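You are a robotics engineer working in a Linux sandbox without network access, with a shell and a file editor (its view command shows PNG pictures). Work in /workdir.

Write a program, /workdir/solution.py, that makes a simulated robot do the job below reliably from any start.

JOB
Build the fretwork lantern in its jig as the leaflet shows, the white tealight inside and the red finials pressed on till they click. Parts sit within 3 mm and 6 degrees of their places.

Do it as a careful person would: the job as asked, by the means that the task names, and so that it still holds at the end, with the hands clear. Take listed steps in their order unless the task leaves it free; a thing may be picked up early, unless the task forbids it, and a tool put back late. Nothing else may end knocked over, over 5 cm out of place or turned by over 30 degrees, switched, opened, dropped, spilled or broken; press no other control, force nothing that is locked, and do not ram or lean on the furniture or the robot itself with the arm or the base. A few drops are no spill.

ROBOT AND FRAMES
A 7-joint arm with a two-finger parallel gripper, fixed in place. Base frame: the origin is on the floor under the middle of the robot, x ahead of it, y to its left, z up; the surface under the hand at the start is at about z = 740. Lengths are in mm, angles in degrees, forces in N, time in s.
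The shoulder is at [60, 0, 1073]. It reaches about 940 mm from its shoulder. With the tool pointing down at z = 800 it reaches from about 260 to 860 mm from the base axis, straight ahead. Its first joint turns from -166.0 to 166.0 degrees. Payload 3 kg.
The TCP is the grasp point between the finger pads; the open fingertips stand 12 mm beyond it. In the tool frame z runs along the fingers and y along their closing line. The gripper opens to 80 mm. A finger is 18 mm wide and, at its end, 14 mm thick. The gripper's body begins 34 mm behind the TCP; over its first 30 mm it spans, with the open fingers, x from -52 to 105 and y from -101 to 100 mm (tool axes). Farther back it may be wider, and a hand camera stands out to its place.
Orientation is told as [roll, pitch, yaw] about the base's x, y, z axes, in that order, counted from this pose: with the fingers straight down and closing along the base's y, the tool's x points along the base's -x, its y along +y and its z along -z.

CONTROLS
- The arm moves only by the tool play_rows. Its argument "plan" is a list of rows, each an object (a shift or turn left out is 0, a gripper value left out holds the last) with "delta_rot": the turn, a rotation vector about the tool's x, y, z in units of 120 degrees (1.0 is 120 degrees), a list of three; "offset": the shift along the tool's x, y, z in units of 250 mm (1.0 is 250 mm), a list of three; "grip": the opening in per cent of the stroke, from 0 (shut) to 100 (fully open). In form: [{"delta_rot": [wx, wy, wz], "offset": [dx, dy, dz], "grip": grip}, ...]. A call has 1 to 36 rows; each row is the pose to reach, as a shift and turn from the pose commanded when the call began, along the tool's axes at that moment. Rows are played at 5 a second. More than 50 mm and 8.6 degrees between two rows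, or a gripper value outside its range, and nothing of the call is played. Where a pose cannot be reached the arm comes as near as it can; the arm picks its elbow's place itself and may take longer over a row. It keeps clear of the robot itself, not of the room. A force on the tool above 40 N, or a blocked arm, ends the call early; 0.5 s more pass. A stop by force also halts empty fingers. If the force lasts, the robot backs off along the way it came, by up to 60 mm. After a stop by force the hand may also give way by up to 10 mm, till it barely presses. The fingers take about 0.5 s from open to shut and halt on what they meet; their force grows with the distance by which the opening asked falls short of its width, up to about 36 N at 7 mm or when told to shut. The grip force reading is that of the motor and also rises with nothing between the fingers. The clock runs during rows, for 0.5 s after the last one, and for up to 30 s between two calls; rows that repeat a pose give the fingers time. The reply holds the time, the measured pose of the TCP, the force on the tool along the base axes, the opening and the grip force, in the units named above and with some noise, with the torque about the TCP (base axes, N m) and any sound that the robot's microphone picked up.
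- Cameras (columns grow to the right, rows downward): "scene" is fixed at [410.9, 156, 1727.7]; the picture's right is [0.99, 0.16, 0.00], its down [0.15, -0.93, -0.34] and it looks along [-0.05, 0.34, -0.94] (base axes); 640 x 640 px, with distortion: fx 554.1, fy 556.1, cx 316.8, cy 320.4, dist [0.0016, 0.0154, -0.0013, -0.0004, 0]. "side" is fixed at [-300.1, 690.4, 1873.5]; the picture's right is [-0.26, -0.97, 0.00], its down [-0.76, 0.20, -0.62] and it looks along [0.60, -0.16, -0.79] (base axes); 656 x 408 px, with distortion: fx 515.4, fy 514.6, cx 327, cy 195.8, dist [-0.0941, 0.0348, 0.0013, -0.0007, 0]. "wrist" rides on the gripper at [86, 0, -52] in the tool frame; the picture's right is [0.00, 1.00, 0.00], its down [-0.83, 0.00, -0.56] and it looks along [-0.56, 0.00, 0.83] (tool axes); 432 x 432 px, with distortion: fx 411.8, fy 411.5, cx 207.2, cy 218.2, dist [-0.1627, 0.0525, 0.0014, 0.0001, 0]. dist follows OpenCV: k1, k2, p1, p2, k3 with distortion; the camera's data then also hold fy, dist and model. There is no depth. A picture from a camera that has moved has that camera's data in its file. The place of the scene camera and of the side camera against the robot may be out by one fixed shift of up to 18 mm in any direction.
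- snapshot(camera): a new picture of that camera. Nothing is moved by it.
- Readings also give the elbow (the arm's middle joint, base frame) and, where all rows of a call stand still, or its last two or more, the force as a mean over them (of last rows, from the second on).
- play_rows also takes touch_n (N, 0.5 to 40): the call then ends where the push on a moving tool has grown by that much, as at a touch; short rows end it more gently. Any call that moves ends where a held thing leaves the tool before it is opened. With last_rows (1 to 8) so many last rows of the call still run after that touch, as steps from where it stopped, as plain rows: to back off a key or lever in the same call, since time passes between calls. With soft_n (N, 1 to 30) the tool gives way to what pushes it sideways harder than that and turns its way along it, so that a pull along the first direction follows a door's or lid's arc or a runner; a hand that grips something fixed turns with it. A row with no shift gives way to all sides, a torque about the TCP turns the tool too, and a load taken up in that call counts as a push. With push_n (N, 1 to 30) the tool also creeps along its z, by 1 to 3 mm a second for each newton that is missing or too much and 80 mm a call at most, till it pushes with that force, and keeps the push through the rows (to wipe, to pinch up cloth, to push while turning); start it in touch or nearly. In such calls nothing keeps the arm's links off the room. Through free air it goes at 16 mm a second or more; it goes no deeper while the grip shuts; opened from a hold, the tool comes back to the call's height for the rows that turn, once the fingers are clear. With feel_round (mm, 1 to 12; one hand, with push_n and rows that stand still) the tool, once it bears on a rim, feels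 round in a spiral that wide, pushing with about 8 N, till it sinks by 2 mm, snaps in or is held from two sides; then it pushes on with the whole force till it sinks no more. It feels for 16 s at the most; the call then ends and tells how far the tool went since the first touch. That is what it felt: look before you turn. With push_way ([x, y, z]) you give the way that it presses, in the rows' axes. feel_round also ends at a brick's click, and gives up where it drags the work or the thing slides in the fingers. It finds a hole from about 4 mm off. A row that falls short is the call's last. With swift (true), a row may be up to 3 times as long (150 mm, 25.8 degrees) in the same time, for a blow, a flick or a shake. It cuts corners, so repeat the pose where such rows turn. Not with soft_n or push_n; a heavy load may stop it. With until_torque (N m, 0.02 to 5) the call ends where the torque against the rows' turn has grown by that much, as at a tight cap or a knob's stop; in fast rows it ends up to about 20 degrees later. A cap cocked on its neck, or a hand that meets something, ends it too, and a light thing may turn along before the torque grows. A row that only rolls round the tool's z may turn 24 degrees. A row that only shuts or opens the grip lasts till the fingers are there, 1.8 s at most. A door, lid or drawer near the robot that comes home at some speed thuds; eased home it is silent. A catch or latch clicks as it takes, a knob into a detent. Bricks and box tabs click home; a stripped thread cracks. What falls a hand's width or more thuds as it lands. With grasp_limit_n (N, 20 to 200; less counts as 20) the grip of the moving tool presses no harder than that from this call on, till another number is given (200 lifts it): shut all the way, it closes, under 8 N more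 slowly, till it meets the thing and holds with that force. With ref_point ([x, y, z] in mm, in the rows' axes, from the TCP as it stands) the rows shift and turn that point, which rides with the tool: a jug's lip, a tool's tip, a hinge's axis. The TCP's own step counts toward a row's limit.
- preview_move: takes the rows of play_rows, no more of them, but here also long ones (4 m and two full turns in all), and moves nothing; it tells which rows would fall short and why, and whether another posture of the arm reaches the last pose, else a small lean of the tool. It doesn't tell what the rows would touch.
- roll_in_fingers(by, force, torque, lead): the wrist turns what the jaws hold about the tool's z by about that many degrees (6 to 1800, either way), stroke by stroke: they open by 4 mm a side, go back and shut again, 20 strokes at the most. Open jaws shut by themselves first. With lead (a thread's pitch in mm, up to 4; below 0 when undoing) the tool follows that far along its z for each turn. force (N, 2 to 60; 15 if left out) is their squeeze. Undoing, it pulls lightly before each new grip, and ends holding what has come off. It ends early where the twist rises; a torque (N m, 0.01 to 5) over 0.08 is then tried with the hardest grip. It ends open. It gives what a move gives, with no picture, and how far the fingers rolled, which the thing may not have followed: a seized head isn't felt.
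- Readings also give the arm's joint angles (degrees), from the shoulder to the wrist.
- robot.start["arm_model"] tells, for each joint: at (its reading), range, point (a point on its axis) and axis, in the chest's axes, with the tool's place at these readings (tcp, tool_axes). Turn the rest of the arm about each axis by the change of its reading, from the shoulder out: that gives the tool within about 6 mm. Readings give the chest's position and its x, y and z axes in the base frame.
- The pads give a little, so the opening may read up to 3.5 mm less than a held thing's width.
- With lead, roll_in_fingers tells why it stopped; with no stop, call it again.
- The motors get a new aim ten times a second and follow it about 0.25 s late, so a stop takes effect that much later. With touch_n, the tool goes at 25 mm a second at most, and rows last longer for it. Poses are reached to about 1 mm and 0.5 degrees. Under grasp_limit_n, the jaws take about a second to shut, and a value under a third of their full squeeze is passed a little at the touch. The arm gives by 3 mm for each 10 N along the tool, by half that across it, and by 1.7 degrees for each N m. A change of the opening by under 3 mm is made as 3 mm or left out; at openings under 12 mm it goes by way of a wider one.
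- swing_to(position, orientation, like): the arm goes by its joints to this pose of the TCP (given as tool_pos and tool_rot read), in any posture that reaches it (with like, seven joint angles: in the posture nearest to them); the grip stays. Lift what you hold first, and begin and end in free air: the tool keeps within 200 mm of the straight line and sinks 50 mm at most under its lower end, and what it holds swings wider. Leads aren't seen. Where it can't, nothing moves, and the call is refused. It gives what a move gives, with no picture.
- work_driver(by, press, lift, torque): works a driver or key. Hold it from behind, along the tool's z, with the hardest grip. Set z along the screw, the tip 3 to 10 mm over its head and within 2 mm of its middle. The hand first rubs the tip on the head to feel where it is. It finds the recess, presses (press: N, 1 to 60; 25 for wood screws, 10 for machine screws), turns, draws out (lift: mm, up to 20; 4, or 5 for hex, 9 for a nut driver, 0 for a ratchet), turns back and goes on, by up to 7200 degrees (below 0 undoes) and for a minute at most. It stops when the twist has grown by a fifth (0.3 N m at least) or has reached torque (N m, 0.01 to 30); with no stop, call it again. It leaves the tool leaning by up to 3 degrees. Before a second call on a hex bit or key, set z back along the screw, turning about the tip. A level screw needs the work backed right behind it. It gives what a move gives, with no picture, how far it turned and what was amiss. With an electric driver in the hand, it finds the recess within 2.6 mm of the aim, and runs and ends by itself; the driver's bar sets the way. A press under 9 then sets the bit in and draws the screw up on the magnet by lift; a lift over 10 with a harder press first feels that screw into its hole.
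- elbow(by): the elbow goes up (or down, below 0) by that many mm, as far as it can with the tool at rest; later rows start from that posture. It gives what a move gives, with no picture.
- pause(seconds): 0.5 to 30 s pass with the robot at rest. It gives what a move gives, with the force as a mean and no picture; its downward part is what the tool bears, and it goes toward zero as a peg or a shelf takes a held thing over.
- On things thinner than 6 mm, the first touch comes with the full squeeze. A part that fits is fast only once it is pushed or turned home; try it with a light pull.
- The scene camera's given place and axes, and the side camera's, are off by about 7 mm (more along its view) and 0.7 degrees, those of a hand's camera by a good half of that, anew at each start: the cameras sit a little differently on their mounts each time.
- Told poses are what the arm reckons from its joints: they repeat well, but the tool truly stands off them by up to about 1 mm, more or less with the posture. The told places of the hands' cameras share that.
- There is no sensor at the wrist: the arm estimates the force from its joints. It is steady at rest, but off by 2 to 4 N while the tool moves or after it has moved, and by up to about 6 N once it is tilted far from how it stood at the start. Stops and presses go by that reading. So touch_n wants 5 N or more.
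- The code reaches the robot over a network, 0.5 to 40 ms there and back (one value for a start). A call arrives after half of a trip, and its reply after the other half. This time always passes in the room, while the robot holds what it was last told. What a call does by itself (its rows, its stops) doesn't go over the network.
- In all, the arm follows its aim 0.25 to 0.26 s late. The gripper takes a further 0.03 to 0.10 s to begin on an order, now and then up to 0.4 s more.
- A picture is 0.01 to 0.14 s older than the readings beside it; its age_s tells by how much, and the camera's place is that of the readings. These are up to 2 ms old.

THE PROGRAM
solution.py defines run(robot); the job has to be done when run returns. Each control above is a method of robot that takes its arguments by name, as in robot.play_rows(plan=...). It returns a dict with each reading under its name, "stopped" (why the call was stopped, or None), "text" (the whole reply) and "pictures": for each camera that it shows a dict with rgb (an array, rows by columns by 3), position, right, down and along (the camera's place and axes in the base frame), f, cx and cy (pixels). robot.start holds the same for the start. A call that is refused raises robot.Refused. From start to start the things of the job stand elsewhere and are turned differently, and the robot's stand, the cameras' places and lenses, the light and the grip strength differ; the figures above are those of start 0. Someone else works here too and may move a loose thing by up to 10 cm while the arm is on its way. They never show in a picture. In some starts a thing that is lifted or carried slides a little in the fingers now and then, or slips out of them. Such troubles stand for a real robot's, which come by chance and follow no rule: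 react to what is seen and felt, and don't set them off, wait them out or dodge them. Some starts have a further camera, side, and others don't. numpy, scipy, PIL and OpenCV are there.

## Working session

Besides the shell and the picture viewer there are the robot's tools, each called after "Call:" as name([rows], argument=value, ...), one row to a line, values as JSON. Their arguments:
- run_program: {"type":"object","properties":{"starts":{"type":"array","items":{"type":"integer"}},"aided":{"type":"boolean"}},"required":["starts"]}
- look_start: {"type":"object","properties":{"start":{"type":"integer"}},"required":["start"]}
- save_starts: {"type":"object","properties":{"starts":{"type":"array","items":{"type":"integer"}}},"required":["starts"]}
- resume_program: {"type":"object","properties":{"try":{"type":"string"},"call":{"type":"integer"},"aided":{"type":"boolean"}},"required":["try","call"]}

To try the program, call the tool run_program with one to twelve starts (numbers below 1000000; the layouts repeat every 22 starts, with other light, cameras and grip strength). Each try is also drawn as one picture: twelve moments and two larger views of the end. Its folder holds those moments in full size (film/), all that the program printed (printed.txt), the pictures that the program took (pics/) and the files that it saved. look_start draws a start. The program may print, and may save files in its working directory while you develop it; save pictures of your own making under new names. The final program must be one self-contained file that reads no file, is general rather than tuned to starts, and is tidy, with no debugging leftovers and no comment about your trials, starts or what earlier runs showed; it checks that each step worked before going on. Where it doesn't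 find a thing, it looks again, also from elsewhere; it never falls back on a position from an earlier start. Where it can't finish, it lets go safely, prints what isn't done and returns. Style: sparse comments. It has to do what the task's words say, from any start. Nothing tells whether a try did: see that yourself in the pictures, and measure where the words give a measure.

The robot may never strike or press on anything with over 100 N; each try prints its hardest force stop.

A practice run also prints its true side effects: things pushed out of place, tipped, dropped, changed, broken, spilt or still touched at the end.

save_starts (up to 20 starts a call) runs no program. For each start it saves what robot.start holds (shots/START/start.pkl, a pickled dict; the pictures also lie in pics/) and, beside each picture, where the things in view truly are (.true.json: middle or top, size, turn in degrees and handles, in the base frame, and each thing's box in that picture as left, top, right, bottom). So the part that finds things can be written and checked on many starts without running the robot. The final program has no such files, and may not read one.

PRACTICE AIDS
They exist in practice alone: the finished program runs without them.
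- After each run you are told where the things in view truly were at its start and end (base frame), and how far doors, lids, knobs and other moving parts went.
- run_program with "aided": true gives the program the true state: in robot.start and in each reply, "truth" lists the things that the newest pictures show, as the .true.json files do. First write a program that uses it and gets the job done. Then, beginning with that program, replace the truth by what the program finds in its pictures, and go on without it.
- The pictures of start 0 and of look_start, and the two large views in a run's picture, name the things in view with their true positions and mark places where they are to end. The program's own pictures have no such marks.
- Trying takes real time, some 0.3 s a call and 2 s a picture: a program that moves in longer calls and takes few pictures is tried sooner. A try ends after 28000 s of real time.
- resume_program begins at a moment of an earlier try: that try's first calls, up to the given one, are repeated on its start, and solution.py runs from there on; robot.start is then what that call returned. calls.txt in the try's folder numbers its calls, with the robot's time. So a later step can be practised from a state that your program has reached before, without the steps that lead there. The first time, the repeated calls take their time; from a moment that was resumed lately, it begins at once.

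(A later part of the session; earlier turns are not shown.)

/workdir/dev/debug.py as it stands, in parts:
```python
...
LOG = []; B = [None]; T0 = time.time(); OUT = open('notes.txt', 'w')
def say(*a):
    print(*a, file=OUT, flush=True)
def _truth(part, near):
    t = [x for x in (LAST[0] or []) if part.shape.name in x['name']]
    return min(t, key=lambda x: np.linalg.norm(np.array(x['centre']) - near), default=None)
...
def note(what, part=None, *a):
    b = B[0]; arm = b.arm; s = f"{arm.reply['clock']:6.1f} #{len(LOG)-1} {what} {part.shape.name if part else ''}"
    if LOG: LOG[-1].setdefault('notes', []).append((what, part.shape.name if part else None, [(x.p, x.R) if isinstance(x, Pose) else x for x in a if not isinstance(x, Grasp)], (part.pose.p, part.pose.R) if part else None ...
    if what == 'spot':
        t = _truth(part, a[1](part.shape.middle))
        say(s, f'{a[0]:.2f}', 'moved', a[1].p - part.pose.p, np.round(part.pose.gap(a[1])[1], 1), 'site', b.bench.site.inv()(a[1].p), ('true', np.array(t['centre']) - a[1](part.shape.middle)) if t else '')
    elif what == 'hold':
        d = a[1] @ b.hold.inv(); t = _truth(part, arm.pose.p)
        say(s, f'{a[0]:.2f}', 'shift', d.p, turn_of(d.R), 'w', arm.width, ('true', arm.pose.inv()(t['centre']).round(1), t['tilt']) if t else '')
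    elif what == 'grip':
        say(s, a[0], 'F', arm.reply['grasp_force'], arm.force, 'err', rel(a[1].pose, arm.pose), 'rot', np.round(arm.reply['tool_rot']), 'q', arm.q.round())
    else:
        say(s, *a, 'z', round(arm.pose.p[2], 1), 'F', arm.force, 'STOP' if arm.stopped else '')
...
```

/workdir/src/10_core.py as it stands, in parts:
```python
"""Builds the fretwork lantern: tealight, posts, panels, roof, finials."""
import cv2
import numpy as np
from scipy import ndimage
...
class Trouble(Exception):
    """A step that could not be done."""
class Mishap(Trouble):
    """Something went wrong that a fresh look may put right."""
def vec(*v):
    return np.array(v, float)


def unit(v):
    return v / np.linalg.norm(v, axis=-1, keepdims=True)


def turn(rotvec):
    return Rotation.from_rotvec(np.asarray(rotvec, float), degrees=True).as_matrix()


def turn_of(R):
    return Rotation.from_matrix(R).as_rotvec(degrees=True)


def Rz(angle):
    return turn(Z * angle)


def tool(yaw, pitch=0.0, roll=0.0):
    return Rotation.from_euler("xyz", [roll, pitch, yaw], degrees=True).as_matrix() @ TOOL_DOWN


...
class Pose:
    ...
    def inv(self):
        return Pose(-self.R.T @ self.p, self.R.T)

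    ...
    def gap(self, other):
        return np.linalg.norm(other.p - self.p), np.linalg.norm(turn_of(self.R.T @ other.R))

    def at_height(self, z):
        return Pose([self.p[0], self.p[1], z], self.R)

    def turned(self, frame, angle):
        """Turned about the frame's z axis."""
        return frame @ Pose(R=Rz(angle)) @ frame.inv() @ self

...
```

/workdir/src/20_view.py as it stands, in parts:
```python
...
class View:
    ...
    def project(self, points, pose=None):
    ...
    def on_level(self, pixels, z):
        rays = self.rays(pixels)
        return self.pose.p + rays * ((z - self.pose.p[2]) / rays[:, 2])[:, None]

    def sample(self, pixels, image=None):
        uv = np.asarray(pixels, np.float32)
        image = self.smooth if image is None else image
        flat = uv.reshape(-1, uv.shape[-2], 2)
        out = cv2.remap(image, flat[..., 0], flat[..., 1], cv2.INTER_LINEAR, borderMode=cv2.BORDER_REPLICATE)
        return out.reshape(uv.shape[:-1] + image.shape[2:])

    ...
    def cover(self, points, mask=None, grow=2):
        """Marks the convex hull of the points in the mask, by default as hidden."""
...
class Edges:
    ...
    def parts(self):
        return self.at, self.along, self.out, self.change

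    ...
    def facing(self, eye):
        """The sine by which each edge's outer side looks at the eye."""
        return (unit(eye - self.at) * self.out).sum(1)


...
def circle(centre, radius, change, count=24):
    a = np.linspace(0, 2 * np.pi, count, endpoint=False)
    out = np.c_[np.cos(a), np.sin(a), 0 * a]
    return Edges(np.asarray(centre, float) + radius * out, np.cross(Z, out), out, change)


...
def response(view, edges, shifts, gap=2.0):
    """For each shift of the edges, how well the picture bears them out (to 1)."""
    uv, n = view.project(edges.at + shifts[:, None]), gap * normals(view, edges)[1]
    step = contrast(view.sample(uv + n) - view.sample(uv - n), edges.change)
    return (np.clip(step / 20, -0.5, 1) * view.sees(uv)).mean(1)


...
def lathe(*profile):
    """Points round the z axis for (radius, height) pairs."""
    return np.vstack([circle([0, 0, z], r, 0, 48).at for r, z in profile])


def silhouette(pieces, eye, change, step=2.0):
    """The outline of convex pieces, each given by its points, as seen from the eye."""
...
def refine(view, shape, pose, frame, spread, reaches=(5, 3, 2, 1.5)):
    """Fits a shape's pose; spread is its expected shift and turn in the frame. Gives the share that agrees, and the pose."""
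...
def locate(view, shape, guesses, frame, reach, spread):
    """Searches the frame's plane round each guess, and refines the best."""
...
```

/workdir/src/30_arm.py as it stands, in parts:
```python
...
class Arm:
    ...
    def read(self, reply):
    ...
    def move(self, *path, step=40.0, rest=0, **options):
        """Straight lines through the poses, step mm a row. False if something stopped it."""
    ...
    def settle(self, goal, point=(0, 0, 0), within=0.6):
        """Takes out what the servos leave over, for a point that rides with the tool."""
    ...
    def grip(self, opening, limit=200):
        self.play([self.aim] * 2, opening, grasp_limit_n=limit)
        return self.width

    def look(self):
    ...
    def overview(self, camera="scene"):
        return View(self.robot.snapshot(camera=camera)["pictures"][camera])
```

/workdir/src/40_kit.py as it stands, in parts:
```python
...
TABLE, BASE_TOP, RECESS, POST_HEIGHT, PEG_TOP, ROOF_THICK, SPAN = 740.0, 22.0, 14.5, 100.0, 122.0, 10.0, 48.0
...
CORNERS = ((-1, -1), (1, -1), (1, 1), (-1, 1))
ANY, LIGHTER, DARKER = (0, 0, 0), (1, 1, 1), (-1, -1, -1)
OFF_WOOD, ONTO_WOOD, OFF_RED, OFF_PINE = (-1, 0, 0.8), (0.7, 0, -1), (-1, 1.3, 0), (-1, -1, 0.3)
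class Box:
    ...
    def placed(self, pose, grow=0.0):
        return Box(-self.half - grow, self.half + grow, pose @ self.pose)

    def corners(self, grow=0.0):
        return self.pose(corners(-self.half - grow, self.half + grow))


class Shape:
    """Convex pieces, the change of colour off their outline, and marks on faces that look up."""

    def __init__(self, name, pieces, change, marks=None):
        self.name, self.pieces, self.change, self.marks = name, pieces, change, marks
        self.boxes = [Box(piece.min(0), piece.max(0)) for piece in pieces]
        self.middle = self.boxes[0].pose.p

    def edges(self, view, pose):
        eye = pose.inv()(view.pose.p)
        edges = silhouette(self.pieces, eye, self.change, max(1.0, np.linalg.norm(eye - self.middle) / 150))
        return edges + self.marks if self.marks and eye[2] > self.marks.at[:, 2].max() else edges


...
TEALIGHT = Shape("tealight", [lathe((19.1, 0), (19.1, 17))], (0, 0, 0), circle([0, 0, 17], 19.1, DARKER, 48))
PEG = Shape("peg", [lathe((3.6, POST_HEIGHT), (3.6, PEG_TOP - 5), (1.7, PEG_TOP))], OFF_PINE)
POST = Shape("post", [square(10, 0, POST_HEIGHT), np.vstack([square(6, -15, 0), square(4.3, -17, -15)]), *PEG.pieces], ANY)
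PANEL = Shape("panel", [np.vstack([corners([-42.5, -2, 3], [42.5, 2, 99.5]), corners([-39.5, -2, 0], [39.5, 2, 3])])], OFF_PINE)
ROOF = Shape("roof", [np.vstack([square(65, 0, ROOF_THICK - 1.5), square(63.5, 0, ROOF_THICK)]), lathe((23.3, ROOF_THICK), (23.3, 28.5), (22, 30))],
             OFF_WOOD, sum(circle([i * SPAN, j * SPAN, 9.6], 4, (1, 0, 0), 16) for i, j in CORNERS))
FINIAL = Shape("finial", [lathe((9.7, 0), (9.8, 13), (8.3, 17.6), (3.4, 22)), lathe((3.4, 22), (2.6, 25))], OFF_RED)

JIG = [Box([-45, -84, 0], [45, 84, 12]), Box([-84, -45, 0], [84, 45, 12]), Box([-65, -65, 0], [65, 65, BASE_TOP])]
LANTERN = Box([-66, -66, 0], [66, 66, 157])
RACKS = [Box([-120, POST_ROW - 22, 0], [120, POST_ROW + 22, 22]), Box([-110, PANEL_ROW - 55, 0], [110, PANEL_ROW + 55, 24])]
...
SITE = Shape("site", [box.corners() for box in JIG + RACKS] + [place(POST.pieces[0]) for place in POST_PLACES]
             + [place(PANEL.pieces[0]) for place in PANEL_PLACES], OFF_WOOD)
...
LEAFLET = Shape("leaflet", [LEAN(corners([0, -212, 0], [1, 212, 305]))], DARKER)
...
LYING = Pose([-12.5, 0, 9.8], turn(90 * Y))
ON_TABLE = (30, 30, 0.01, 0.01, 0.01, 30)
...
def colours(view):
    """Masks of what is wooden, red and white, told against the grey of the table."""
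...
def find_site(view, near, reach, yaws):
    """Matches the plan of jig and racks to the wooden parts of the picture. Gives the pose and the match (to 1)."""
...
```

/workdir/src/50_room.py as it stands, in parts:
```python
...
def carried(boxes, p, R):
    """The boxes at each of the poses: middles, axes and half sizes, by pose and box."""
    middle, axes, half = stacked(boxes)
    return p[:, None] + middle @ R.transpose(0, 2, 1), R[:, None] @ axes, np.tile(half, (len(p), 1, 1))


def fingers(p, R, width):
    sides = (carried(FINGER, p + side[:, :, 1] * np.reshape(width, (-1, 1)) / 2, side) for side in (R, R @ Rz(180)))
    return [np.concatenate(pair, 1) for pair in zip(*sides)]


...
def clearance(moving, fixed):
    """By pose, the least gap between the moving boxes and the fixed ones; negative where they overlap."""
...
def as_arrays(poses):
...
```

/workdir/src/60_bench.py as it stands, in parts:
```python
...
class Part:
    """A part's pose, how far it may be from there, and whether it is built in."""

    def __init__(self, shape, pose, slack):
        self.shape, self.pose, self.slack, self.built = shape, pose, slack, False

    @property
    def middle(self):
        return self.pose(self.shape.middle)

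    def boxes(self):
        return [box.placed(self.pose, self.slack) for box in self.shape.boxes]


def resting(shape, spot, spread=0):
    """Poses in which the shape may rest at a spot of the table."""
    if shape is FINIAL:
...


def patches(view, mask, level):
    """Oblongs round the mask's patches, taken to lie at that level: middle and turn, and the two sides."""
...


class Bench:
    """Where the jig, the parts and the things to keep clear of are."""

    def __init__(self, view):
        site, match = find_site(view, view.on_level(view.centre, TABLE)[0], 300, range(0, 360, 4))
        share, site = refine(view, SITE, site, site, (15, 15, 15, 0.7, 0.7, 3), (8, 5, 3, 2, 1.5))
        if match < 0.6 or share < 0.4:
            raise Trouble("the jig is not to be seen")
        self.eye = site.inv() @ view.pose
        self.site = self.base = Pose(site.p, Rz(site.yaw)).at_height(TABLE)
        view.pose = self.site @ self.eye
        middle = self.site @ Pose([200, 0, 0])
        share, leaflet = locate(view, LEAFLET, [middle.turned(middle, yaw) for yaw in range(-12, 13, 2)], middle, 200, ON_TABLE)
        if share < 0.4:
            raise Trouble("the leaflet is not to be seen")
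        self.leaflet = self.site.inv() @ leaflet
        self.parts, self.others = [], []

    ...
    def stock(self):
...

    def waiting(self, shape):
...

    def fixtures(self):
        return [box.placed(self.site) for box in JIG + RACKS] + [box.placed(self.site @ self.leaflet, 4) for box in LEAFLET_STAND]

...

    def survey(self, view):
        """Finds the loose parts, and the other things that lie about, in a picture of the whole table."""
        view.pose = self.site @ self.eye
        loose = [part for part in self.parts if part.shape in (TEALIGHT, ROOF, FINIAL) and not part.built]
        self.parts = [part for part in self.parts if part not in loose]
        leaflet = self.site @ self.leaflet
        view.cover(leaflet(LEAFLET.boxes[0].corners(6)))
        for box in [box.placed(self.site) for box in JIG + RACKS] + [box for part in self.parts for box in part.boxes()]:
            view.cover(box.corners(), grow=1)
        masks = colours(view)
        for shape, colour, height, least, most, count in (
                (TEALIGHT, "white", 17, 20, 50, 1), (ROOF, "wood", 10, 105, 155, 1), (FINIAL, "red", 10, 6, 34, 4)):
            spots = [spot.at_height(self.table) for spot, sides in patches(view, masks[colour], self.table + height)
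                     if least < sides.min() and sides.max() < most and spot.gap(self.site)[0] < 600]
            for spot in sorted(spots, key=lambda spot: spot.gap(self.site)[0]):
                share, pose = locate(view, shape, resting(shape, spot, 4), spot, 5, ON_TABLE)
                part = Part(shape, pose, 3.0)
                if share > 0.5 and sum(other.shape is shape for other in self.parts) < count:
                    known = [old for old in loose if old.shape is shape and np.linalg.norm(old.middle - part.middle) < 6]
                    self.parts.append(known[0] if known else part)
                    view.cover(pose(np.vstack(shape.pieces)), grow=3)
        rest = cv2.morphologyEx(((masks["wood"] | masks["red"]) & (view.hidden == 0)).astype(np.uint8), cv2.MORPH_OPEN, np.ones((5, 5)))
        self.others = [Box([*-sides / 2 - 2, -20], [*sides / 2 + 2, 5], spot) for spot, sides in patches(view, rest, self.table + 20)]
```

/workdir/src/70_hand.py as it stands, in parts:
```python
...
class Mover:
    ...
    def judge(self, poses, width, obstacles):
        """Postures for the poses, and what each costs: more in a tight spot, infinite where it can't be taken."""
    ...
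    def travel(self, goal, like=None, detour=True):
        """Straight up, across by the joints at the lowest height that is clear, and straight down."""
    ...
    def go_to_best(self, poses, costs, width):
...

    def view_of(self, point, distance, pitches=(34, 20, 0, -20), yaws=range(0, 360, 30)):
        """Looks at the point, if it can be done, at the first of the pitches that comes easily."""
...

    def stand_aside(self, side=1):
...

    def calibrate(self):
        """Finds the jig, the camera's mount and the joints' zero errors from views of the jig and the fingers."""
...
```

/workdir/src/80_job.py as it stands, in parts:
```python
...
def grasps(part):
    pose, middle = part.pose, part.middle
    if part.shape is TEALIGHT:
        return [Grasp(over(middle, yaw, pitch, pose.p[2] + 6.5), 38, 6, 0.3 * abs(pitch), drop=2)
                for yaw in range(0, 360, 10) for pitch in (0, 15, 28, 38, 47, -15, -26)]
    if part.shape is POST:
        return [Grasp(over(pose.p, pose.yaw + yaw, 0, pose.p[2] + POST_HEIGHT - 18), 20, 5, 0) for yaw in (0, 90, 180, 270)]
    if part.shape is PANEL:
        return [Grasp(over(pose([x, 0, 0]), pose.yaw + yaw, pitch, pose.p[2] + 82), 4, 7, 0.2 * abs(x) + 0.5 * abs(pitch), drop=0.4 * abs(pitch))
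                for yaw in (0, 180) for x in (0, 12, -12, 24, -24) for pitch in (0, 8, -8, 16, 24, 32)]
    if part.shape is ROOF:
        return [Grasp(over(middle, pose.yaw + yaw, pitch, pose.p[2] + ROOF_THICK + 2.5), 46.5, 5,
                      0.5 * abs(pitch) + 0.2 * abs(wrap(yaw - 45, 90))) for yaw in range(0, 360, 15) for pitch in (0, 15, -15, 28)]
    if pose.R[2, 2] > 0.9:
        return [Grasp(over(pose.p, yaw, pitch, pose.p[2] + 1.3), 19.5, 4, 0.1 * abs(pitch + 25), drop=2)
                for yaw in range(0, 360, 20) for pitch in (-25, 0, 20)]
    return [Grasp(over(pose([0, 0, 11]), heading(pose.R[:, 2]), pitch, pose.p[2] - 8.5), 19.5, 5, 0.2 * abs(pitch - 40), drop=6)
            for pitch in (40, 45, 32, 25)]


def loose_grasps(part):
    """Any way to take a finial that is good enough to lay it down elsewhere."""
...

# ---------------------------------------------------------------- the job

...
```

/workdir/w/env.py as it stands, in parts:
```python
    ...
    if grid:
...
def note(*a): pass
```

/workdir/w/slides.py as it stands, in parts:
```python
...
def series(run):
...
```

```bash
cd /workdir && cp -r src src_v1 && python3 - <<'E'
import re
p='src/60_bench.py'; s=open(p).read()
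a=s.index('    def survey(self, view):')
s=s[:a]+'''    def survey(self, view):
        """Finds the loose parts afresh, and the other things that lie about, in a picture from the scene camera."""
        view.pose = self.site @ self.eye
        known = [part for part in self.parts if part.shape in (TEALIGHT, ROOF, FINIAL) and not part.built]
        self.parts = [part for part in self.parts if part not in known]
        masks = self.search(view, known)
        rest = cv2.morphologyEx(((masks["wood"] | masks["red"]) & (view.hidden == 0)).astype(np.uint8), cv2.MORPH_OPEN, np.ones((5, 5)))
        self.others = [Box([*-sides / 2 - 2, -20], [*sides / 2 + 2, 5], spot) for spot, sides in patches(view, rest, self.table + 20)]

    def search(self, view, known=()):
        """Adds the loose parts that the picture shows, and hides in it all that is accounted for."""
        view.cover((self.site @ self.leaflet)(LEAFLET.boxes[0].corners(6)))
        for box in [box.placed(self.site) for box in JIG + RACKS] + [box for part in self.parts for box in part.boxes()]:
            view.cover(box.corners(), grow=1)
        masks = colours(view)
        for shape, colour, height, least, most, count in (
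                (TEALIGHT, "white", 17, 20, 50, 1), (ROOF, "wood", 10, 105, 155, 1), (FINIAL, "red", 10, 6, 34, 4)):
            spots = [spot.at_height(self.table) for spot, sides in patches(view, masks[colour], self.table + height)
                     if least < sides.min() and sides.max() < most and spot.gap(self.site)[0] < 600]
            for spot in sorted(spots, key=lambda spot: spot.gap(self.site)[0]):
                share, pose = locate(view, shape, resting(shape, spot, 4), spot, 5, ON_TABLE)
                part = Part(shape, pose, 3.0)
                if share > 0.5 and sum(other.shape is shape for other in self.parts) < count:
                    same = [old for old in known if old.shape is shape and np.linalg.norm(old.middle - part.middle) < 6]
                    self.parts.append(same[0] if same else part)
                    view.cover(pose(np.vstack(shape.pieces)), grow=3)
        return masks
'''
open(p,'w').write(s)

p='src/80_job.py'; s=open(p).read()
s=s.replace("pitch, pose.p[2] + 82), 4, 7,","pitch, pose.p[2] + 78), 4, 7,")
a=s.index('# ---------------------------------------------------------------- the job')
s=s[:a]+'''def telltales(shape, eye):
    """The edges by which a tealight or a finial shows how it sits in the fingers."""
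    if shape is TEALIGHT:
        return circle([0, 0, 17], 19.1, DARKER, 96) + circle([0, 0, 17], 18.5, LIGHTER, 48)
    outline, rim = silhouette(shape.pieces, eye, shape.change, 1.0), circle([0, 0, 0], 9.5, ANY, 48)
    return outline + rim[rim.facing(eye) > 0.2] + circle([0, 0, 0], 4, (1, 0, 0)) if eye[2] < 0 else outline


def slip(view, shape, hold):
    """How far a held part has slid along the fingers, and whether it has tipped between them."""
    slides = np.arange(-15, 50) / 3
    shifts = (slides[:, None, None] * Z + np.outer((-0.4, 0, 0.4), Y)).reshape(-1, 3) @ view.hand.R.T
    scores = []
    for tilt in (0, -20, -14, 14, 20) if shape is FINIAL else (0,):
        pose = view.hand @ Pose(R=turn(tilt * Y)) @ hold
        edges = telltales(shape, pose.inv()(view.pose.p)).placed(pose)
        scores.append(len(edges) * response(view, edges, shifts, 1.2).reshape(-1, 3).max(1))
    upright = scores[0]
    slid = upright.max() > 1.2 * upright[np.abs(slides) < 1.2].max()
    note("slip", None, slides[upright.argmax()], upright.max(), upright[np.abs(slides) < 1.2].max(), np.max(scores, 1))
    return slides[upright.argmax()] * slid, np.max(scores) > 1.15 * upright.max()


# ---------------------------------------------------------------- taking and placing

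HOVER = 35.0


class Handler(Mover):
    """Takes parts up, puts them into their places, and makes sure of each."""

    def spot(self, part, view):
        """Takes the part's pose afresh from a close view."""
        spot = Pose(part.middle).at_height(self.bench.table)
        if part.shape is FINIAL:
            guesses = resting(FINIAL, spot)
        else:
            guesses = [part.pose.turned(spot, yaw) for yaw in ((-3, 0, 3) if part.shape is ROOF else [0])]
        racked = part.shape in (POST, PANEL)
        spread = np.multiply(ON_TABLE, (1, 1, 1, 1, 1, 0 if part.shape is TEALIGHT else 0.1 if racked else 1)) + 0.01
        share, pose = locate(view, part.shape, guesses, Pose(part.middle), 3 if racked else 12, spread)
        note("spot", part, share, pose)
        if share < (0.3 if racked else 0.55):
            raise Mishap(f"the {part.shape.name} is not where it was")
        part.pose, part.slack = pose, 0.5

    def rank(self, options, obstacles):
        """The easiest few of the grasps that can be made, each with its cost and posture."""
        options, ranked = sorted(options, key=lambda grasp: grasp.cost), []
        for i in range(0, len(options), 200):
            batch = options[i:i + 200]
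            if len(ranked) == 10 and ranked[-1][0] < batch[0].cost + 5:
                break
            q, cost = self.judge([grasp.pose for grasp in batch], [grasp.opening for grasp in batch], obstacles)
            cost += [grasp.cost for grasp in batch] + 0.01 * np.abs(q - self.arm.q).sum(1)
            ranked = sorted(ranked + [item for item in zip(cost, batch, q) if np.isfinite(item[0])], key=lambda item: item[0])[:10]
        return ranked

    def choose(self, part, options, goals):
        """The easiest grasp that also serves for one of the goals. Gives it with its posture, the goal, and that posture."""
        obstacles = self.bench.obstacles(part)
        pairs = [(*item, goal) for item in self.rank(options, obstacles) for goal in goals]
        if pairs:
            cost, grasp, q, goal = zip(*pairs)
            q_goal, total = self.judge([place @ part.pose.inv() @ way.centred + way.drop * Z for way, place in zip(grasp, goal)],
                                       [way.width + 10 for way in grasp], obstacles)
            total += cost + 0.015 * np.abs(q_goal - q).sum(1)
            best = total.argmin()
            if np.isfinite(total[best]):
                return grasp[best], q[best], goal[best], q_goal[best]

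    def pick(self, part, ways, goals):
        """Takes the part up. Gives the goal that suits the grasp and its posture, or None if there is no way."""
        arm, looked = self.arm, False
        rise = Z * (140 if part.shape is ROOF else 65)
        for _ in range(5):
            plan = self.choose(part, ways(part), goals)
            if not plan:
                return None
            grasp, q, goal, q_goal = plan
            if looked and np.all(np.less(arm.pose.gap(grasp.pose + rise), (20, 20))):
                break
            self.travel(grasp.pose + rise, q)
            arm.grip(max(grasp.opening, 44) if part.shape is FINIAL else grasp.opening)
            self.spot(part, arm.look())
            looked = True
        else:
            raise Mishap(f"the {part.shape.name} does not stay put")
        arm.move(grasp.pose + rise, grip=grasp.opening, rest=1)
        if not arm.move(grasp.pose, step=5, touch_n=7):
            raise Mishap(f"the fingers met something beside the {part.shape.name}")
        arm.settle(grasp.pose)
        self.hold = grasp.centred.inv() @ part.pose + grasp.pose.inv()(arm.pose.p) * vec(-1, 0, -1)
        width = arm.grip(0, 20 if part.shape is TEALIGHT else 200)
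        note("grip", part, width, grasp)
        if not -(7 if part.shape is FINIAL else 3.5) < width - grasp.width < 3:
            raise Mishap(f"the {part.shape.name} is not between the fingers")
        self.held, self.grasp, self.gripped, self.source = part, grasp, width, arm.q
        note("look", part)
        arm.move(grasp.pose + 40 * Z, step=15)
        note("look", part)
        self.feel_hold()
        return goal, q_goal

    def feel_hold(self):
        if self.arm.width < 0.5 * self.gripped:
            raise Mishap(f"the {self.held.shape.name} slipped in the fingers")

    def check_hold(self):
        """Makes sure that the part is still held, and allows for a slide where a picture can show it."""
        shape = self.held.shape
        self.feel_hold()
        if shape in (TEALIGHT, FINIAL):
            view = self.arm.look()
            view.hidden[:] = 0
            slide, tipped = slip(view, shape, self.hold)
            if tipped:
                raise Mishap(f"the {shape.name} sits askew in the fingers")
            self.hold += slide * Z
            note("hold", self.held, slide, self.hold)

    def lower(self, goal, depth, tip):
        """Feels the held part down into the tool's goal, which it enters by the depth. Gives how far short it stops."""
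        arm, entry = self.arm, goal + (depth + 3) * Z
        if arm.move(entry, step=5, touch_n=7):
            arm.settle(entry, tip)
            steps = ((max(depth - 7, 4), 2), (4, 5), (-1.5, 2))
            all(arm.move(goal + height * Z, step=step, touch_n=7) for height, step in (steps if depth > 13 else steps[2:]))
        note("lowered", self.held, arm.pose.p - goal.p)
        return arm.pose.p[2] - goal.p[2]

    def insert(self, goal, depth, foot):
        """Puts the held part into its place, trying round it if need be. Gives how far short of it the tool stops."""
        arm, drop = self.arm, self.grasp.drop
        ahead = unit(np.cross(arm.pose.R[:, 1], Z))
        for yaw, aside in ((0, 0), (0, 0), (0, 1.8), (180, 1.8), (90, 1.8), (270, 1.8)):
            self.check_hold()
            aim = goal @ self.hold.inv() + drop * Z + aside * Rz(yaw) @ ahead
            arm.move(aim.at_height(arm.aim.p[2]))
            short = self.lower(aim, depth - drop, self.hold([0, 0, foot]))
            self.feel_hold()
            if short < min(depth - drop - 3.3, 16):
                return short
            # Met higher up than its place begins: the part has slid out by so much.
            early = short - (depth - drop)
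            if early > 1.5 and self.held.shape not in (TEALIGHT, FINIAL):
                self.hold += early / -aim.R[2, 2] * Z
            arm.move(aim + (depth + 20) * Z, step=15)
        raise Mishap(f"the {self.held.shape.name} does not go in")

    def release(self, play=5):
        arm, self.held = self.arm, None
        arm.grip(min(arm.width + 2 * play, 80))
        arm.move(arm.pose + 65 * Z, step=20)

    def set_down(self, place, like, height):
        """Takes the held part over the place, feels it down from that height, and lets go."""
        part, aim = self.held, place @ self.hold.inv()
        self.travel(aim + height * Z, like)
        self.arm.settle(aim + height * Z)
        self.arm.move(aim + 0.3 * Z, step=4, touch_n=7)
        self.feel_hold() if self.arm.width < 2 else None
        self.release(3 + max(0, self.gripped - self.arm.width) / 2)
        part.pose, part.slack = place, 1.0 if part.shape in (POST, PANEL) else 3.0

    def let_go(self):
        """Frees the hand; what it still holds goes back where it came from."""
        note("let go", self.held)
        if self.held and self.arm.width > 2:
            self.set_down(self.held.pose, self.source, 40)
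        else:
            self.release()

    def press(self, part, forces):
        """Presses the part home with the shut fingertips. Gives how far it then stands proud."""
        arm, seated = self.arm, part.pose(part.shape.top) + 12 * Z
        arm.grip(0)
        if not self.go_to_best([Pose(seated + 18 * Z, tool(self.bench.site.yaw + yaw)) for yaw in range(0, 360, 45)], 0, 0):
            raise Trouble(f"the {part.shape.name} cannot be pressed")
        above = arm.aim
        for force in forces:
            arm.move(above + -9 * Z, step=3, touch_n=7) if part.shape is FINIAL else None
            arm.move(above + -36 * Z, step=1, touch_n=force)
            proud, clicked = arm.pose.p[2] - seated[2], arm.reply.get("heard")
            note("press", part, clicked, arm.pose.p - seated)
            arm.move(above)
            if proud < (2.5 if clicked or part.shape is not FINIAL else 1):
                break
        arm.move(above + 47 * Z)
        return proud

    def in_place(self, part):
        """Whether the hand's camera sees the part where it belongs."""
        shape = PEG if part.shape is POST else part.shape
        share, pose = locate(self.arm.look(), shape, [part.pose], Pose(part.pose(shape.middle)), 1, (1, 1, 3, 0.01, 0.01, 0.01))
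        note("check", part, share, pose, pose.p - part.pose.p)
        return share > 0.35 and np.linalg.norm((pose.p - part.pose.p)[:2]) < 3

    def build_in(self, part, goals, depth, foot=0.0):
        """Takes the part to one of the goals, which it enters by the depth. False if there is no way to take it."""
        plan = self.pick(part, grasps, goals)
        if not plan:
            return False
        goal, q = plan
        self.travel(goal @ self.hold.inv() + (depth + HOVER) * Z, q)
        note("look", part)
        short = self.insert(goal, depth, foot)
        note("look", part)
        self.release()
        part.pose, part.built = goal, True
        if part.shape is FINIAL or short > 2.5:
            part.built = abs(self.press(part, (19, 26, 33) if part.shape is FINIAL else (8, 14))) < 2.5
        part.built = part.built and self.in_place(part)
        if not part.built:
            raise Mishap(f"the {part.shape.name} does not sit in its place")
        return True


# ---------------------------------------------------------------- the job

class Builder(Handler):

    def survey(self, side=1):
        self.stand_aside(side)
        self.bench.survey(self.arm.overview())

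    def begin(self):
        for side in (1, -1):
            self.stand_aside(side)
            view = self.arm.overview()
            self.bench = Bench.seen_in(view)
            if self.bench:
                break
        else:
            raise Mishap("the jig is not to be seen")
        self.bench.stock()
        self.bench.survey(view)
        self.calibrate()
        self.bench.stock()
        self.survey()

    def find(self, shape):
        """The loose parts of that kind. If none is known, it looks again, and then from close by."""
        bench = self.bench
        for side in (1, -1):
            if not bench.waiting(shape):
                self.survey(side)
        for x, y in ((0, 0), (60, 220), (0, 440), (-220, 330), (-220, 110), (-220, -110), (-220, -330), (0, -440), (60, -220), (240, -330)):
            if not bench.waiting(shape):
                view = self.view_of(bench.site([x, y, 0]), 380)
                if view:
                    bench.search(view)
        if not bench.waiting(shape):
            raise Trouble(f"a {shape.name} is nowhere to be seen")
        return bench.waiting(shape)

    def places(self, offset, yaws):
        return [self.bench.base @ Pose(offset, Rz(yaw)) for yaw in yaws]

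    def build_one(self, parts, *place):
        """Builds in the first of the parts that can be taken, making room among the finials where none can."""
        for _ in range(4):
            if any(self.build_in(part, *place) for part in parts):
                return
            near = [finial for finial in self.bench.waiting(FINIAL)
                    if any(np.linalg.norm(finial.middle - part.middle) < 130 for part in parts)]
            if not any(self.lay_aside(finial) for finial in near):
                break
        raise Mishap(f"no {parts[0].shape.name} can be reached")

    def lay_aside(self, part):
        """Moves a finial to a free spot where it can be taken the right way. False if there is no way."""
        bench = self.bench
        obstacles = bench.obstacles(part) + [LANTERN.placed(bench.base)]
        spots = [bench.site @ Pose([x, y, 0]) for x in (-140, -175, -210) for y in range(-240, 241, 40)]
        room = clearance(carried([Box([-14, -14, 0], [14, 14, 20])], *as_arrays(spots)), obstacles)
        laid = [Part(FINIAL, spot @ Pose(R=Rz(yaw)) @ LYING, 0) for spot, gap in zip(spots, room) if gap > 25 for yaw in range(0, 360, 45)]
        if not laid:
            return False
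        cost = self.judge([grasps(finial)[0].pose for finial in laid], 45, obstacles)[1]
        cost += 0.02 * np.array([np.linalg.norm(finial.middle - part.middle) for finial in laid])
        plan = self.pick(part, loose_grasps, [laid[i].pose for i in np.argsort(cost)[:16] if np.isfinite(cost[i])])
        if plan:
            self.set_down(*plan, 25)
        return bool(plan)

    def free_finials(self):
        """Takes away the finials that the finished lantern would shut in."""
        bench = self.bench
        for part in bench.waiting(FINIAL):
            later = bench.fixtures() + bench.others + [LANTERN.placed(bench.base)]
            if not any(cost < 25 for cost, *_ in self.rank(loose_grasps(part), later)):
                note("shut in", part, bench.site.inv()(part.middle))
                self.lay_aside(part)

    def read_grooves(self, post):
        """Turns the post's pose so that its grooves face +x and +y."""
        view = self.view_of(post.pose([0, 0, POST_HEIGHT]), 160, [34])
        post.pose = locate(view, PEG, [post.pose], post.pose + POST_HEIGHT * Z, 4, (5, 5, 0.01, 0.01, 0.01, 0.01))[1]
        spots = [[(Rz(yaw) @ vec(x, y, POST_HEIGHT)) for x in (7, 8.5) for y in ys] for ys in ((-2, 0, 2), (6, 7, 8)) for yaw in (0, 90, 180, 270)]
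        rgb = np.log(view.sample(view.project(post.pose(spots))) + 4)
        odd = np.abs((rgb[:4] - np.median(rgb[4:], axis=(0, 1))) @ np.array([[3, -3, 0], [0.3, 0.3, 0]]).T).sum(2).mean(1)
        note("grooves", post, odd)
        post.pose = post.pose @ Pose(R=Rz(90 * (odd + np.roll(odd, -1)).argmax()))

    def set_tealight(self):
        self.build_one(self.find(TEALIGHT), self.places([0, 0, RECESS], range(0, 360, 30)), BASE_TOP - RECESS)

    def set_posts(self):
        for post in self.bench.waiting(POST):
            self.read_grooves(post)
        for k in (1, 0, 2, 3)[self.bench.count(POST):]:
            i, j = CORNERS[k]
            self.free_finials()
            self.build_one(self.find(POST)[::-1], self.places([i * SPAN, j * SPAN, BASE_TOP], [90 * k]), 17, -17)

    def set_panels(self):
        for yaw in (-90, 0, 180, 90)[self.bench.count(PANEL):]:
            self.build_one(self.find(PANEL)[::-1], self.places(Rz(yaw) @ vec(SPAN, 0, BASE_TOP), [yaw + 90, yaw - 90]), POST_HEIGHT)

    def set_roof(self):
        self.survey()
        self.build_one(self.find(ROOF), self.places([0, 0, BASE_TOP + POST_HEIGHT], (0, 90, 180, 270)), PEG_TOP - POST_HEIGHT)

    def set_finials(self):
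        self.survey()
        for i, j in CORNERS[self.bench.count(FINIAL):]:
            self.build_one(self.find(FINIAL), self.places([i * SPAN, j * SPAN, BASE_TOP + POST_HEIGHT + ROOF_THICK], range(0, 360, 15)), 12)

    def persist(self, step):
        """Does the step; after a mishap it frees the hand, looks afresh and takes it up again."""
        for attempt in range(8):
            try:
                if attempt:
                    self.let_go()
                    if self.bench:
                        self.survey()
                return step()
            except Mishap as mishap:
                note("MISHAP", None, str(mishap))
                note("look", self.held)
                last = mishap
        raise Trouble(last)


def run(robot):
    builder = Builder(robot)
    steps = [("finding the jig", builder.begin), ("the tealight", builder.set_tealight), ("the posts", builder.set_posts),
             ("the panels", builder.set_panels), ("the roof", builder.set_roof), ("the finials", builder.set_finials)]
    try:
        while steps:
            builder.persist(steps[0][1])
            steps.pop(0)
    except (Trouble, robot.Refused) as trouble:
        print(f"Stopped: {trouble}. Not done: {', '.join(name for name, _ in steps)}.")
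    for finish in (builder.let_go, builder.stand_aside):
        with contextlib.suppress(Trouble, robot.Refused):
            finish()
'''
open(p,'w').write(s)

p='src/10_core.py'; s=open(p).read()
s=s.replace('import cv2\n','import contextlib\n\nimport cv2\n')
open(p,'w').write(s)

p='src/60_bench.py'; s=open(p).read()
a=s.index('    def __init__(self, view):'); b=s.index('    @property\n    def table')
s=s[:a]+'''    def __init__(self, site, eye, leaflet):
        self.site, self.base, self.eye, self.leaflet = site, site, eye, leaflet
        self.parts, self.others = [], []

    @classmethod
    def seen_in(cls, view):
        """From a picture of the scene camera; None if it does not show the jig, the racks and the leaflet."""
        site, match = find_site(view, view.on_level(view.centre, TABLE)[0], 300, range(0, 360, 4))
        share, site = refine(view, SITE, site, site, (15, 15, 15, 0.7, 0.7, 3), (8, 5, 3, 2, 1.5))
        eye, site = site.inv() @ view.pose, Pose(site.p, Rz(site.yaw)).at_height(TABLE)
        view.pose = site @ eye
        middle = site @ Pose([200, 0, 0])
        agreed, leaflet = locate(view, LEAFLET, [middle.turned(middle, yaw) for yaw in range(-12, 13, 2)], middle, 200, ON_TABLE)
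        note("bench", None, match, share, agreed)
        return cls(site, eye, site.inv() @ leaflet) if match > 0.6 and min(share, agreed) > 0.4 else None

'''+s[b:]
s=s.replace('''    def fixtures(self):''','''    def count(self, shape):
        return sum(part.shape is shape and part.built for part in self.parts)

    def fixtures(self):''')
open(p,'w').write(s)

p='src/40_kit.py'; s=open(p).read()
s=s.replace('''    """Convex pieces, the change of colour off their outline, and marks on faces that look up."""

    def __init__(self, name, pieces, change, marks=None):
        self.name, self.pieces, self.change, self.marks = name, pieces, change, marks''','''    """Convex pieces, the change of colour off their outline, marks on faces that look up, and a point to press on."""

    def __init__(self, name, pieces, change, marks=None, top=None):
        self.name, self.pieces, self.change, self.marks, self.top = name, pieces, change, marks, top''')
s=s.replace("*PEG.pieces], ANY)","*PEG.pieces], ANY, top=PEG_TOP * Z)")
s=s.replace("[39.5, 2, 3])])], OFF_PINE)","[39.5, 2, 3])])], OFF_PINE, top=99.5 * Z)")
s=s.replace("for i, j in CORNERS))\nFINIAL","for i, j in CORNERS), (-14, -14, 30))\nFINIAL")
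s=s.replace("lathe((3.4, 22), (2.6, 25))], OFF_RED)","lathe((3.4, 22), (2.6, 25))], OFF_RED, top=25 * Z)")
open(p,'w').write(s)
E
cat > w/hold3.py <<'E'
from slides import *
import env
R=[]
env.note=lambda *a: R.append(a)
for name,shape in (('tealight',TEALIGHT),('finial',FINIAL)):
  for run in sys.argv[1:]:
    D,V,S=series(os.path.basename(run))
    for c in S:
        if c[0][1]!=name or len(c)<3: continue
        s=''
        for x in c[1:3]:
            v=V[x[0]]; v.hidden=v.hidden*0; hold=Pose(*v.l['hold'])
            r=slip(v,shape,hold); a=R[-1]
            s+=f" | t{(x[2]-c[0][2])[2]:3.0f} {x[3]:3d} -> {r[0]:4.1f} {int(r[1])} ({a[3]/a[4]:.2f} {a[5].max()/a[3]:.2f})"
        print(name,run[-2:],f"#{c[0][0]:3d}",s)
E
python3 w/hold3.py runs/014_*
```

```text
tealight t0 # 11  | t  1   0 -> -0.0 0 (1.00 1.00) | t  0   0 -> -0.0 0 (1.00 1.00)
tealight t2 # 12  | t  1   0 ->  0.0 0 (1.00 1.00) | t -0   0 ->  0.0 0 (1.00 1.00)
tealight t3 # 12  | t  1   0 ->  0.0 0 (1.00 1.00) | t  1   0 ->  0.0 0 (1.00 1.00)
tealight t5 # 12  | t  1   0 -> -0.0 0 (1.00 1.00) | t  0   0 -> -0.0 0 (1.00 1.00)
tealight t6 # 15  | t  0   0 ->  0.0 0 (1.00 1.00) | t  5   2 ->  4.3 0 (2.95 1.00)
tealight t7 # 12  | t  1   1 ->  0.0 0 (1.00 1.00) | t  0   0 ->  0.0 0 (1.00 1.00)
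tealight t8 # 12  | t  1   0 -> -0.0 0 (1.00 1.00) | t  0   1 -> -0.0 0 (1.11 1.00)
tealight t9 # 12  | t  0   0 ->  0.0 0 (1.00 1.00) | t  5   0 ->  4.7 0 (8.64 1.00)
finial t0 # 81  | t  0  90 ->  0.0 0 (1.00 1.00) | t  0   0 ->  0.0 0 (1.00 1.00)
finial t0 # 90  | t  1  90 ->  0.0 0 (1.00 1.00) | t -0   1 ->  0.0 0 (1.00 1.00)
finial t0 # 99  | t  0  90 ->  0.0 0 (1.00 1.00) | t  0   0 ->  0.0 0 (1.00 1.00)
finial t0 #108  | t  0  90 ->  0.0 0 (1.00 1.00) | t -0   0 ->  0.0 0 (1.00 1.00)
finial t2 # 80  | t  1  90 ->  0.0 0 (1.00 1.00) | t  1   0 ->  0.0 0 (1.00 1.00)
finial t2 # 87  | t  0  90 ->  0.0 0 (1.00 1.00) | t  0   0 ->  0.0 0 (1.00 1.00)
finial t2 # 96  | t -1  90 ->  0.0 0 (1.00 1.00) | t -0   0 ->  0.0 0 (1.00 1.00)
finial t2 #105  | t  1 105 -> -0.0 1 (1.00 1.39) | t -0  15 -> -0.0 1 (1.00 1.47)
finial t3 # 80  | t  1  90 ->  0.0 0 (1.00 1.00) | t  1   0 ->  0.0 0 (1.00 1.12)
finial t3 # 87  | t  0  90 -> -0.0 0 (1.00 1.00) | t  0   0 -> -0.0 0 (1.00 1.00)
finial t3 # 96  | t  0  90 ->  0.0 0 (1.00 1.00) | t  0   0 ->  0.0 0 (1.00 1.00)
finial t3 #105  | t  1  90 ->  0.0 0 (1.00 1.00) | t  0   0 ->  0.0 0 (1.00 1.00)
finial t5 # 84  | t -0  89 -> -0.0 0 (1.00 1.00) | t -0   1 -> -0.0 0 (1.00 1.00)
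finial t5 # 91  | t -0  90 ->  0.0 0 (1.00 1.00) | t -0   0 ->  0.0 0 (1.00 1.00)
finial t5 # 99  | t -1  90 ->  0.0 0 (1.00 1.00) | t -1   0 ->  0.0 0 (1.00 1.00)
finial t5 #108  | t  1  90 ->  0.0 0 (1.00 1.00) | t  1   0 ->  0.0 0 (1.00 1.00)
```

```bash
cd /workdir && grep -h "grip panel" runs/014_*/notes.txt | awk '{print $5}' | sort -n | uniq -c | tr '\n' ' '; python3 - <<'E'
p='src/80_job.py'; s=open(p).read()
def rep(a,b):
    global s
    assert a in s, a
    s=s.replace(a,b)
rep("np.max(scores) > 1.15 * upright.max()","np.max(scores) > 1.25 * upright.max()")
a=s.index("    def insert(self"); b=s.index("    def release(self")
s=s[:a]+'''    def insert(self, goal, depth, foot):
        """Puts the held part into its place, trying round it if need be. Gives how far short of it the tool stops."""
        arm, depth, early = self.arm, depth - self.grasp.drop, 0
        fingers_way, ahead = arm.pose.R[:, 2], unit(np.cross(arm.pose.R[:, 1], Z))
        for yaw, aside in ((0, 0), (0, 0), (0, 1.8), (180, 1.8), (90, 1.8), (270, 1.8)):
            self.check_hold()
            aim = goal @ self.hold.inv() + self.grasp.drop * Z + aside * Rz(yaw) @ ahead
            aim += early * (fingers_way / fingers_way[2] - Z)
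            arm.move(aim.at_height(arm.aim.p[2]))
            short = self.lower(aim, depth, self.hold([0, 0, foot]))
            self.feel_hold()
            if short < min(depth - 3.3, 16):
                return short
            if self.held.shape not in (TEALIGHT, FINIAL):
                # A touch above where the place begins tells how far the part has slid.
                early = max(early, short - depth)
            arm.move(aim + (max(depth, short) + 15) * Z, step=15)
        raise Mishap(f"the {self.held.shape.name} does not go in")

'''+s[b:]
rep('''        self.feel_hold() if self.arm.width < 2 else None
        self.release(3 + max(0, self.gripped - self.arm.width) / 2)
''','''        if self.arm.width < EMPTY:
            raise Mishap(f"the {part.shape.name} slipped out of the fingers")
        self.release(3)
''')
rep("if self.held and self.arm.width > 2:","if self.held and self.arm.width > EMPTY:")
rep("HOVER = 35.0","HOVER, EMPTY = 35.0, 1.0")
rep('''            arm.move(above + -9 * Z, step=3, touch_n=7) if part.shape is FINIAL else None
''','')
rep('''        part.pose, part.built = goal, True
        if part.shape is FINIAL or short > 2.5:
            part.built = abs(self.press(part, (19, 26, 33) if part.shape is FINIAL else (8, 14))) < 2.5
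        part.built = part.built and self.in_place(part)
''','''        part.pose = goal
        if part.shape is FINIAL or short > 2.5:
            short = self.press(part, (19, 26, 33) if part.shape is FINIAL else (8, 14))
        part.built = abs(short) <= 2.5 and self.in_place(part)
''')
open(p,'w').write(s)
p='dev/debug.py'; s=open(p).read()
rep("    b = B[0]; arm = b.arm; s =","    b = B[0]; arm = b.arm\n    if what == 'look':\n        arm.look(); t = _truth(part, arm.pose.p) if part else None\n        if t: say(f\"{arm.reply['clock']:6.1f} #{len(LOG)-1} look {part.shape.name} w {arm.width}\", arm.pose.inv()(t['centre']).round(1), t['tilt'])\n        return\n    s =")
rep('''        d = a[1] @ b.hold.inv(); t = _truth(part, arm.pose.p)
        say(s, f'{a[0]:.2f}', 'shift', d.p, turn_of(d.R), 'w', arm.width, ('true', arm.pose.inv()(t['centre']).round(1), t['tilt']) if t else '')''','''        if a[0]: say(s, 'SLID', a[0])
    elif what == 'check':
        say(s, f'{a[0]:.2f}', a[2])''')
open(p,'w').write(s)
E
./mk; python3 - <<'E'
import sys; sys.path.insert(0,'/workdir/w')
from env import *
d=np.array([0.5,0,-0.866]); print(10*(d/d[2]-Z), 'expected: part moved +5.8 in x, so the aim goes -5.8')
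E
```

```text
      3 3.1       4 3.2       4 3.3       5 3.4       5 3.5       3 3.7 1327 solution.py
[-5.77 -0.    0.  ] expected: part moved +5.8 in x, so the aim goes -5.8
```

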